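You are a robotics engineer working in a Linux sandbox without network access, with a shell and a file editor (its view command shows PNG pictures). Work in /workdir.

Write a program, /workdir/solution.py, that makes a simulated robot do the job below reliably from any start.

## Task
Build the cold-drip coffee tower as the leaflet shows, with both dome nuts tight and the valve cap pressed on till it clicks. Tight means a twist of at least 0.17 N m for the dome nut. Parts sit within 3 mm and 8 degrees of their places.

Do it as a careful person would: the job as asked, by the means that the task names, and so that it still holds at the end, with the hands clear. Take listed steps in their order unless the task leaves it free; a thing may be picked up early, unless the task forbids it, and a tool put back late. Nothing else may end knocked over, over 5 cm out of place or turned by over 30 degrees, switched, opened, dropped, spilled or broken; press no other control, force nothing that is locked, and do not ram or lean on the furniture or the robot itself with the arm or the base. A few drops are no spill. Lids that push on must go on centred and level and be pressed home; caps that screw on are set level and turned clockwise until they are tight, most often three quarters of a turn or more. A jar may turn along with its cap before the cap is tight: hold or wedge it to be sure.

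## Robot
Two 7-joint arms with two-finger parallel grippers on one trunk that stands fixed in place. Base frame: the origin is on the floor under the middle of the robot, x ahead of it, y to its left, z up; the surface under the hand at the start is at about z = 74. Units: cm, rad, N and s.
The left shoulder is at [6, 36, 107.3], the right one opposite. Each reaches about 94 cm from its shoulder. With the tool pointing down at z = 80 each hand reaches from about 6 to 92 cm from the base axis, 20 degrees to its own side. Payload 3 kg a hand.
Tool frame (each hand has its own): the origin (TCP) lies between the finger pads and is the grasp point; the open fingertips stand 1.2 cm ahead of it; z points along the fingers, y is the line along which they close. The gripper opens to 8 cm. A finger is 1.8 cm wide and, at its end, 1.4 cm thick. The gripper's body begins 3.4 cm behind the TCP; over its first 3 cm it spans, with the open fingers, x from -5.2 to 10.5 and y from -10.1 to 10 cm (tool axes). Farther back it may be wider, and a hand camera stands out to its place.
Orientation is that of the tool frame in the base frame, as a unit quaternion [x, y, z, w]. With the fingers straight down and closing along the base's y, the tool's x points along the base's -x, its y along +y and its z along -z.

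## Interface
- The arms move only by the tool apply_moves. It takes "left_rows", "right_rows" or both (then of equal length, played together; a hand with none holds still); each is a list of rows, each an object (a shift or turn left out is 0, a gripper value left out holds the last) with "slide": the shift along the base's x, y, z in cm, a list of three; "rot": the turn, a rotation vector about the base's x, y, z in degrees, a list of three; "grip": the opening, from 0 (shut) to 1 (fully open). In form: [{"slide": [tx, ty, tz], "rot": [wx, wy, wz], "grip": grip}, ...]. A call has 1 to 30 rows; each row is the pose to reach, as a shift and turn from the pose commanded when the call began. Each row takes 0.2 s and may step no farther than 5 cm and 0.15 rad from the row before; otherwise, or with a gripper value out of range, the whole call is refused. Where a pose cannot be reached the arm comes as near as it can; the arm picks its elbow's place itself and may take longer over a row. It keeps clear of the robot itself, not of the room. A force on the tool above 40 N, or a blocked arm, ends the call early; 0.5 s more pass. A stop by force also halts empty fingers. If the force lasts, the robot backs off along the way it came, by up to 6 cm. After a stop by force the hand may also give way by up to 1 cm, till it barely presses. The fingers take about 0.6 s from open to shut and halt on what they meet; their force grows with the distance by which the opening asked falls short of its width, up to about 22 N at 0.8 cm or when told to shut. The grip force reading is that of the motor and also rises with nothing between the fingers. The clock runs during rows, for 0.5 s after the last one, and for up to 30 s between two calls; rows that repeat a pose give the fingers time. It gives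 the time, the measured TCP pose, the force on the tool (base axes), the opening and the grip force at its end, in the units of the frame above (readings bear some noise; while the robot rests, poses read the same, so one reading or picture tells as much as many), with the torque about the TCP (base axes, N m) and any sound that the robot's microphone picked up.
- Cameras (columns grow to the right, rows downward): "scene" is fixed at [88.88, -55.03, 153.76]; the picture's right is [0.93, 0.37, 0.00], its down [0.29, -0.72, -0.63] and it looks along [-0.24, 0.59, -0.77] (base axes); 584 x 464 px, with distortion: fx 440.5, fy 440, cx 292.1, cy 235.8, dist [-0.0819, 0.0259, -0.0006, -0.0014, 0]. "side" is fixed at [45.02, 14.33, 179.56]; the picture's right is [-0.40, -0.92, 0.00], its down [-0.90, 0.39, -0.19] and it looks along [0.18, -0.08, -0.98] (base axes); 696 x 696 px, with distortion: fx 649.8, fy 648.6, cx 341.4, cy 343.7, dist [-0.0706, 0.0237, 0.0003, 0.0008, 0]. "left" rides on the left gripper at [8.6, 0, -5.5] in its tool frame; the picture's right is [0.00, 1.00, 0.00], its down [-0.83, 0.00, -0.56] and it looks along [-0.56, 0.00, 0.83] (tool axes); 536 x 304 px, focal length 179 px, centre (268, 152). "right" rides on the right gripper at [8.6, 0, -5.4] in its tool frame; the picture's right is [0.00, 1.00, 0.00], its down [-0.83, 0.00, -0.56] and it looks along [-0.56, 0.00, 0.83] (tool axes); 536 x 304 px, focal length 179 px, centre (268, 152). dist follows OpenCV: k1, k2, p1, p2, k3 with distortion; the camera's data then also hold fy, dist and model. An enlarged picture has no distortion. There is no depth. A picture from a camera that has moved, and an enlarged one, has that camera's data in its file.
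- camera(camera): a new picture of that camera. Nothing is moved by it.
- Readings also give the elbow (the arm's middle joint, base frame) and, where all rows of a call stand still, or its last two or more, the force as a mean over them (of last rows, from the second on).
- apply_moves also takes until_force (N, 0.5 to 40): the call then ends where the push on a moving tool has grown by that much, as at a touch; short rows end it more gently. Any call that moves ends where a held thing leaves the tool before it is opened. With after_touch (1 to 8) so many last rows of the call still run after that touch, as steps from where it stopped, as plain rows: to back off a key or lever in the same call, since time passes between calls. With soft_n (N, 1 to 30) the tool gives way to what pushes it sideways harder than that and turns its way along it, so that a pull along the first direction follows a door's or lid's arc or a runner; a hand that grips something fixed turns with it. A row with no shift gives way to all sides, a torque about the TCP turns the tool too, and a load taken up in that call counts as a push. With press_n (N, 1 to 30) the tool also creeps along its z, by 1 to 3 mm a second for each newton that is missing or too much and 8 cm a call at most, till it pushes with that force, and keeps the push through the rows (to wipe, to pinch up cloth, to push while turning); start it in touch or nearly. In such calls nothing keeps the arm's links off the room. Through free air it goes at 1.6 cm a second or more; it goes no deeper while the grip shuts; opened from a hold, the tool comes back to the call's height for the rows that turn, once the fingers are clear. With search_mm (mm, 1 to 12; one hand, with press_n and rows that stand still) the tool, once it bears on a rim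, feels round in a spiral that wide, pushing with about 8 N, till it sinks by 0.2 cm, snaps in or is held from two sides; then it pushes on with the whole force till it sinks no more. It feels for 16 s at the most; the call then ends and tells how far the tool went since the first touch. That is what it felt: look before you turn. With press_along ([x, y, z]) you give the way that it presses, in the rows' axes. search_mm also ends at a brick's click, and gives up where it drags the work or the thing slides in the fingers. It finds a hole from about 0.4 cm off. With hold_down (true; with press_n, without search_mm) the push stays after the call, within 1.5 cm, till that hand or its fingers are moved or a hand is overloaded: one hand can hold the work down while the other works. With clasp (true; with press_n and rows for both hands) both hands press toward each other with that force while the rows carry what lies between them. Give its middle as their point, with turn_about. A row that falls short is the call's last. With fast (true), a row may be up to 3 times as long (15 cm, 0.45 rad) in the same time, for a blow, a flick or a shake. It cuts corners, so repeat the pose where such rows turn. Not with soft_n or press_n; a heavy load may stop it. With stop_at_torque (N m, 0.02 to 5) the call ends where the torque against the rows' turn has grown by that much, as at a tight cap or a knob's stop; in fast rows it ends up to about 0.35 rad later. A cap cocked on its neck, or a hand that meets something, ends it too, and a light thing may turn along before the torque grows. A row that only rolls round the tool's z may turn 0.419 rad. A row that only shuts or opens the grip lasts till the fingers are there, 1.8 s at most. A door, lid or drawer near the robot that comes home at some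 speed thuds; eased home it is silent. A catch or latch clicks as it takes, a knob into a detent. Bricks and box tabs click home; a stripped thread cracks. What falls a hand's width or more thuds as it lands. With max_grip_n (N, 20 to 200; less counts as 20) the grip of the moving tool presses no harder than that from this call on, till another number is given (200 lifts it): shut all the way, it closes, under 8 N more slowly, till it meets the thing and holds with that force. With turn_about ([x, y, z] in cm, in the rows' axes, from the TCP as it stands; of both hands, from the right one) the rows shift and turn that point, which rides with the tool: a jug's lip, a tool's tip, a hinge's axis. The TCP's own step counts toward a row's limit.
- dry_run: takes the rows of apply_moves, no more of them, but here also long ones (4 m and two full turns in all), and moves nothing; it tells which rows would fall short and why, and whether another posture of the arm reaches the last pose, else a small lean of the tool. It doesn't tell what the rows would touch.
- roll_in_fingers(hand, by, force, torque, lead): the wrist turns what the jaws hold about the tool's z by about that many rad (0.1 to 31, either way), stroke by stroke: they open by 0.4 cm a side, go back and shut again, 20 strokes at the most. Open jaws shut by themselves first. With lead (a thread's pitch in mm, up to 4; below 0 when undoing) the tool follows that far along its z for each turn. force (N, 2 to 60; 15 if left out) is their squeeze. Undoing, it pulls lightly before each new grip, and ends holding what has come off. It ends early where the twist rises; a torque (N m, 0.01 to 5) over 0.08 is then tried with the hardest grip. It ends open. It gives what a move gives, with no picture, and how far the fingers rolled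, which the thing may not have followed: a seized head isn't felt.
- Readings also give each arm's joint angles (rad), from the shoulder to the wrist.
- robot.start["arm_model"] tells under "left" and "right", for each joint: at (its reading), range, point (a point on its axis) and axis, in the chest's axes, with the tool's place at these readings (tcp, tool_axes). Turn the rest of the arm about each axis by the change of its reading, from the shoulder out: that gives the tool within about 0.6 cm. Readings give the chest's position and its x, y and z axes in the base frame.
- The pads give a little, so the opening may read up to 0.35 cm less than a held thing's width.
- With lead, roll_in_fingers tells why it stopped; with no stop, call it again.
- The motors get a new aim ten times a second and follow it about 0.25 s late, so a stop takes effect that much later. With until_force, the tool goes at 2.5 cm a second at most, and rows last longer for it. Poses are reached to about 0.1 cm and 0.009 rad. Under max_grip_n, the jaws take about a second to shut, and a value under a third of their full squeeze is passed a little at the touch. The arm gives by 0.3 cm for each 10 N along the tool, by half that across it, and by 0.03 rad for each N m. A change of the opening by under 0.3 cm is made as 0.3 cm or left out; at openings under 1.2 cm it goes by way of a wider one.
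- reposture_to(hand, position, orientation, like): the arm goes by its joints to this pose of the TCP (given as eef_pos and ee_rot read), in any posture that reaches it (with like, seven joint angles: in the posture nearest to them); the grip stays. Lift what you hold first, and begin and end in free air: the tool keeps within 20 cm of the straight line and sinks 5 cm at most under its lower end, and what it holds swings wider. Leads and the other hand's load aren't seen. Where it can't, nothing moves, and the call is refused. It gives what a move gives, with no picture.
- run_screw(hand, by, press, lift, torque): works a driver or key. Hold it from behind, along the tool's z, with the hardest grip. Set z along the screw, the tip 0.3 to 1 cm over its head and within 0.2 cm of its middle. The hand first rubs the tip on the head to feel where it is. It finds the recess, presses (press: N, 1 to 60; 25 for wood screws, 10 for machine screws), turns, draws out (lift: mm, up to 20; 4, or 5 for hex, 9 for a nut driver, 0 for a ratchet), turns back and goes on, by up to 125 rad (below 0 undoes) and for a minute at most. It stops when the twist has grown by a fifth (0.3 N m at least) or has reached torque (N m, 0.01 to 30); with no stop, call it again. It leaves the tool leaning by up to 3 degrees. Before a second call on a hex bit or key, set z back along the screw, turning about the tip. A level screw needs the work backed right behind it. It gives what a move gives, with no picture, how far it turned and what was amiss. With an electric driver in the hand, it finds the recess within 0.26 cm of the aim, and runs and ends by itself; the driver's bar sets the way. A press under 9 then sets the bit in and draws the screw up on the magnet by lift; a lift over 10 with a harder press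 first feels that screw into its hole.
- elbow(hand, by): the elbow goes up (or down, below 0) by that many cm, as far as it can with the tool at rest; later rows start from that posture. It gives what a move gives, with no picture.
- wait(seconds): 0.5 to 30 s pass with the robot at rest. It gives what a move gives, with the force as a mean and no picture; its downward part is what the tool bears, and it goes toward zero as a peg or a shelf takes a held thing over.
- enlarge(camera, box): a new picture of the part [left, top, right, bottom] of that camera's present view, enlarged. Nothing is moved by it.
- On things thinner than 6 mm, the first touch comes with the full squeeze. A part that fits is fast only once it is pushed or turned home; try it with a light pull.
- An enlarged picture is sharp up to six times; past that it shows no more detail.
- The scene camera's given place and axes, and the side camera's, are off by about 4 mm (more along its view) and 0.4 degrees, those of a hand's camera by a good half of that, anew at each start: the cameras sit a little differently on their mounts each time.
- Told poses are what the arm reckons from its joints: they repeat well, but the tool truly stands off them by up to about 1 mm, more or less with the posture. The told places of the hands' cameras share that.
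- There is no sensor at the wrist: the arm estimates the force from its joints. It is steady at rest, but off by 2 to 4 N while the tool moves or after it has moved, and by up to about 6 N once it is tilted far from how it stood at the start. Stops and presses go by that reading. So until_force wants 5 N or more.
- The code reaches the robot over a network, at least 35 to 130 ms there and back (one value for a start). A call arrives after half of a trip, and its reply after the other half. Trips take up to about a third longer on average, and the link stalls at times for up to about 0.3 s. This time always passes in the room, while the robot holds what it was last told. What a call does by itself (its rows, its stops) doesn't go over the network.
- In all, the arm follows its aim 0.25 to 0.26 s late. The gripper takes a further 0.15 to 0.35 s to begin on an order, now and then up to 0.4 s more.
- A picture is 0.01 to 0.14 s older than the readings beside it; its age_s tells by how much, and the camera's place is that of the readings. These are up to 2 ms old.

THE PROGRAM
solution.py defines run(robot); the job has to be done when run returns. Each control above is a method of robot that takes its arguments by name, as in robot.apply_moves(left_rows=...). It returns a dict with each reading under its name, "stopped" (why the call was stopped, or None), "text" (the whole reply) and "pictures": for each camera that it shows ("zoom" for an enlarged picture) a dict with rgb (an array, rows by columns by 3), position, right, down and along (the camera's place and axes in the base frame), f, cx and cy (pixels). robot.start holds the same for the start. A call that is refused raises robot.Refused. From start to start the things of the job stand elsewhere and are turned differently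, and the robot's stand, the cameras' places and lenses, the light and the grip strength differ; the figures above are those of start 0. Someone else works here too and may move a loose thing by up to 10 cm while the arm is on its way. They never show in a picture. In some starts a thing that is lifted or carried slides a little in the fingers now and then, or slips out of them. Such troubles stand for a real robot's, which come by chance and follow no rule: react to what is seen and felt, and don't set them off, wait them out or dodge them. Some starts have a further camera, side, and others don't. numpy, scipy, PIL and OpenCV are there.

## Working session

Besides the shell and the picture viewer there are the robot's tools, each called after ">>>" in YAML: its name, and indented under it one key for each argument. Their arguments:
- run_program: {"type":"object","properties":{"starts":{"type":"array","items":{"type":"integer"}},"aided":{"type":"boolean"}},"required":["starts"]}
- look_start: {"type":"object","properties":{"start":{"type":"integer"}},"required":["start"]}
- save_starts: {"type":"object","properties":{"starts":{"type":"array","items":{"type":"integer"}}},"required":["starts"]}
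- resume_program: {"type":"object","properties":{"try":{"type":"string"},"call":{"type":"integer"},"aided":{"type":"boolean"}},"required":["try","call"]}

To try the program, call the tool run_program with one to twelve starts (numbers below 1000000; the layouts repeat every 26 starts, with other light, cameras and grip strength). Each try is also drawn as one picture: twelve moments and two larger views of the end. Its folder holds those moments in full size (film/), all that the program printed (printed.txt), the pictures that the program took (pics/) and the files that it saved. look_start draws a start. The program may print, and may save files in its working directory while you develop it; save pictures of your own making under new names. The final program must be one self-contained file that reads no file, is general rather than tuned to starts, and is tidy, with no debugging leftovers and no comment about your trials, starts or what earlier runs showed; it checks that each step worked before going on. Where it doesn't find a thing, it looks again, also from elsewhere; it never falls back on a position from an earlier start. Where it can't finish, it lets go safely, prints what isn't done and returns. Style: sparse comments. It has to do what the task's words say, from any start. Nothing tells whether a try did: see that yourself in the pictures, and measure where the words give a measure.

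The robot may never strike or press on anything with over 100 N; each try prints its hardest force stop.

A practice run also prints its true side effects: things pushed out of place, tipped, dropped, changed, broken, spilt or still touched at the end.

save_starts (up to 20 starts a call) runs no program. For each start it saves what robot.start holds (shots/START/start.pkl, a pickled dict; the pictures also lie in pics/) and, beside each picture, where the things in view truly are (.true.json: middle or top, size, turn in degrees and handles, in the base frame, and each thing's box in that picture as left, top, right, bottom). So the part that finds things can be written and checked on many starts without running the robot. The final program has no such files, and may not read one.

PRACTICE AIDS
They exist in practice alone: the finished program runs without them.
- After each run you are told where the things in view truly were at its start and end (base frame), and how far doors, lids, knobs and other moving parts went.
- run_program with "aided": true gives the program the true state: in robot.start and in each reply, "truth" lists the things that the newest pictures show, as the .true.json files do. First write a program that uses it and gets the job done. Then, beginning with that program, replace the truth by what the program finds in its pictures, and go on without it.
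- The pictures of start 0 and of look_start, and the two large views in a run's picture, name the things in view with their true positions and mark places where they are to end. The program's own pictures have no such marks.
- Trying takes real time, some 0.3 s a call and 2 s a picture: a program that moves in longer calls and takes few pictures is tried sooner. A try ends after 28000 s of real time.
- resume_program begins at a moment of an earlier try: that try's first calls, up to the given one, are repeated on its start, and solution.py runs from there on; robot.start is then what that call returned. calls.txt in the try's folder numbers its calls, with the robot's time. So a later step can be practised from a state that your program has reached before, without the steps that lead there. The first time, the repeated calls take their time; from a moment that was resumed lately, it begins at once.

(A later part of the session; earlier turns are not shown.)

```bash
cd /workdir; cp solution.py dev/x_probe.py; cp dev/final_D.py solution.py
```

```text
(no output)
```

```bash
cd /workdir; cmp solution.py runs/043_start288/solution.py && echo same; wc -l solution.py; awk 'length>120' solution.py | wc -l; grep -nE "open\(|pickle|imwrite|truth|aided|TODO|debug" solution.py | head; grep -n "print(" solution.py; for s in 042_start285 042_start286; do echo $s; cut -c1-90 runs/$s/printed.txt; done
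```

```text
same
2324 solution.py
0
2287:                print('Trouble:', trouble)
2294:                print(f'Not done: step {number}, the {kind}.')
2296:                print(f'Step {number}: the {kind} was felt to go home, but not seen to sit right.')
042_start285
042_start286
Trouble: the glass is no longer where it was
Trouble: stopped in row 7 (right hand): the held thing left the tool; the commanded pose i
Trouble: stopped in row 5 (left hand): the held thing left the tool; the commanded pose is
```

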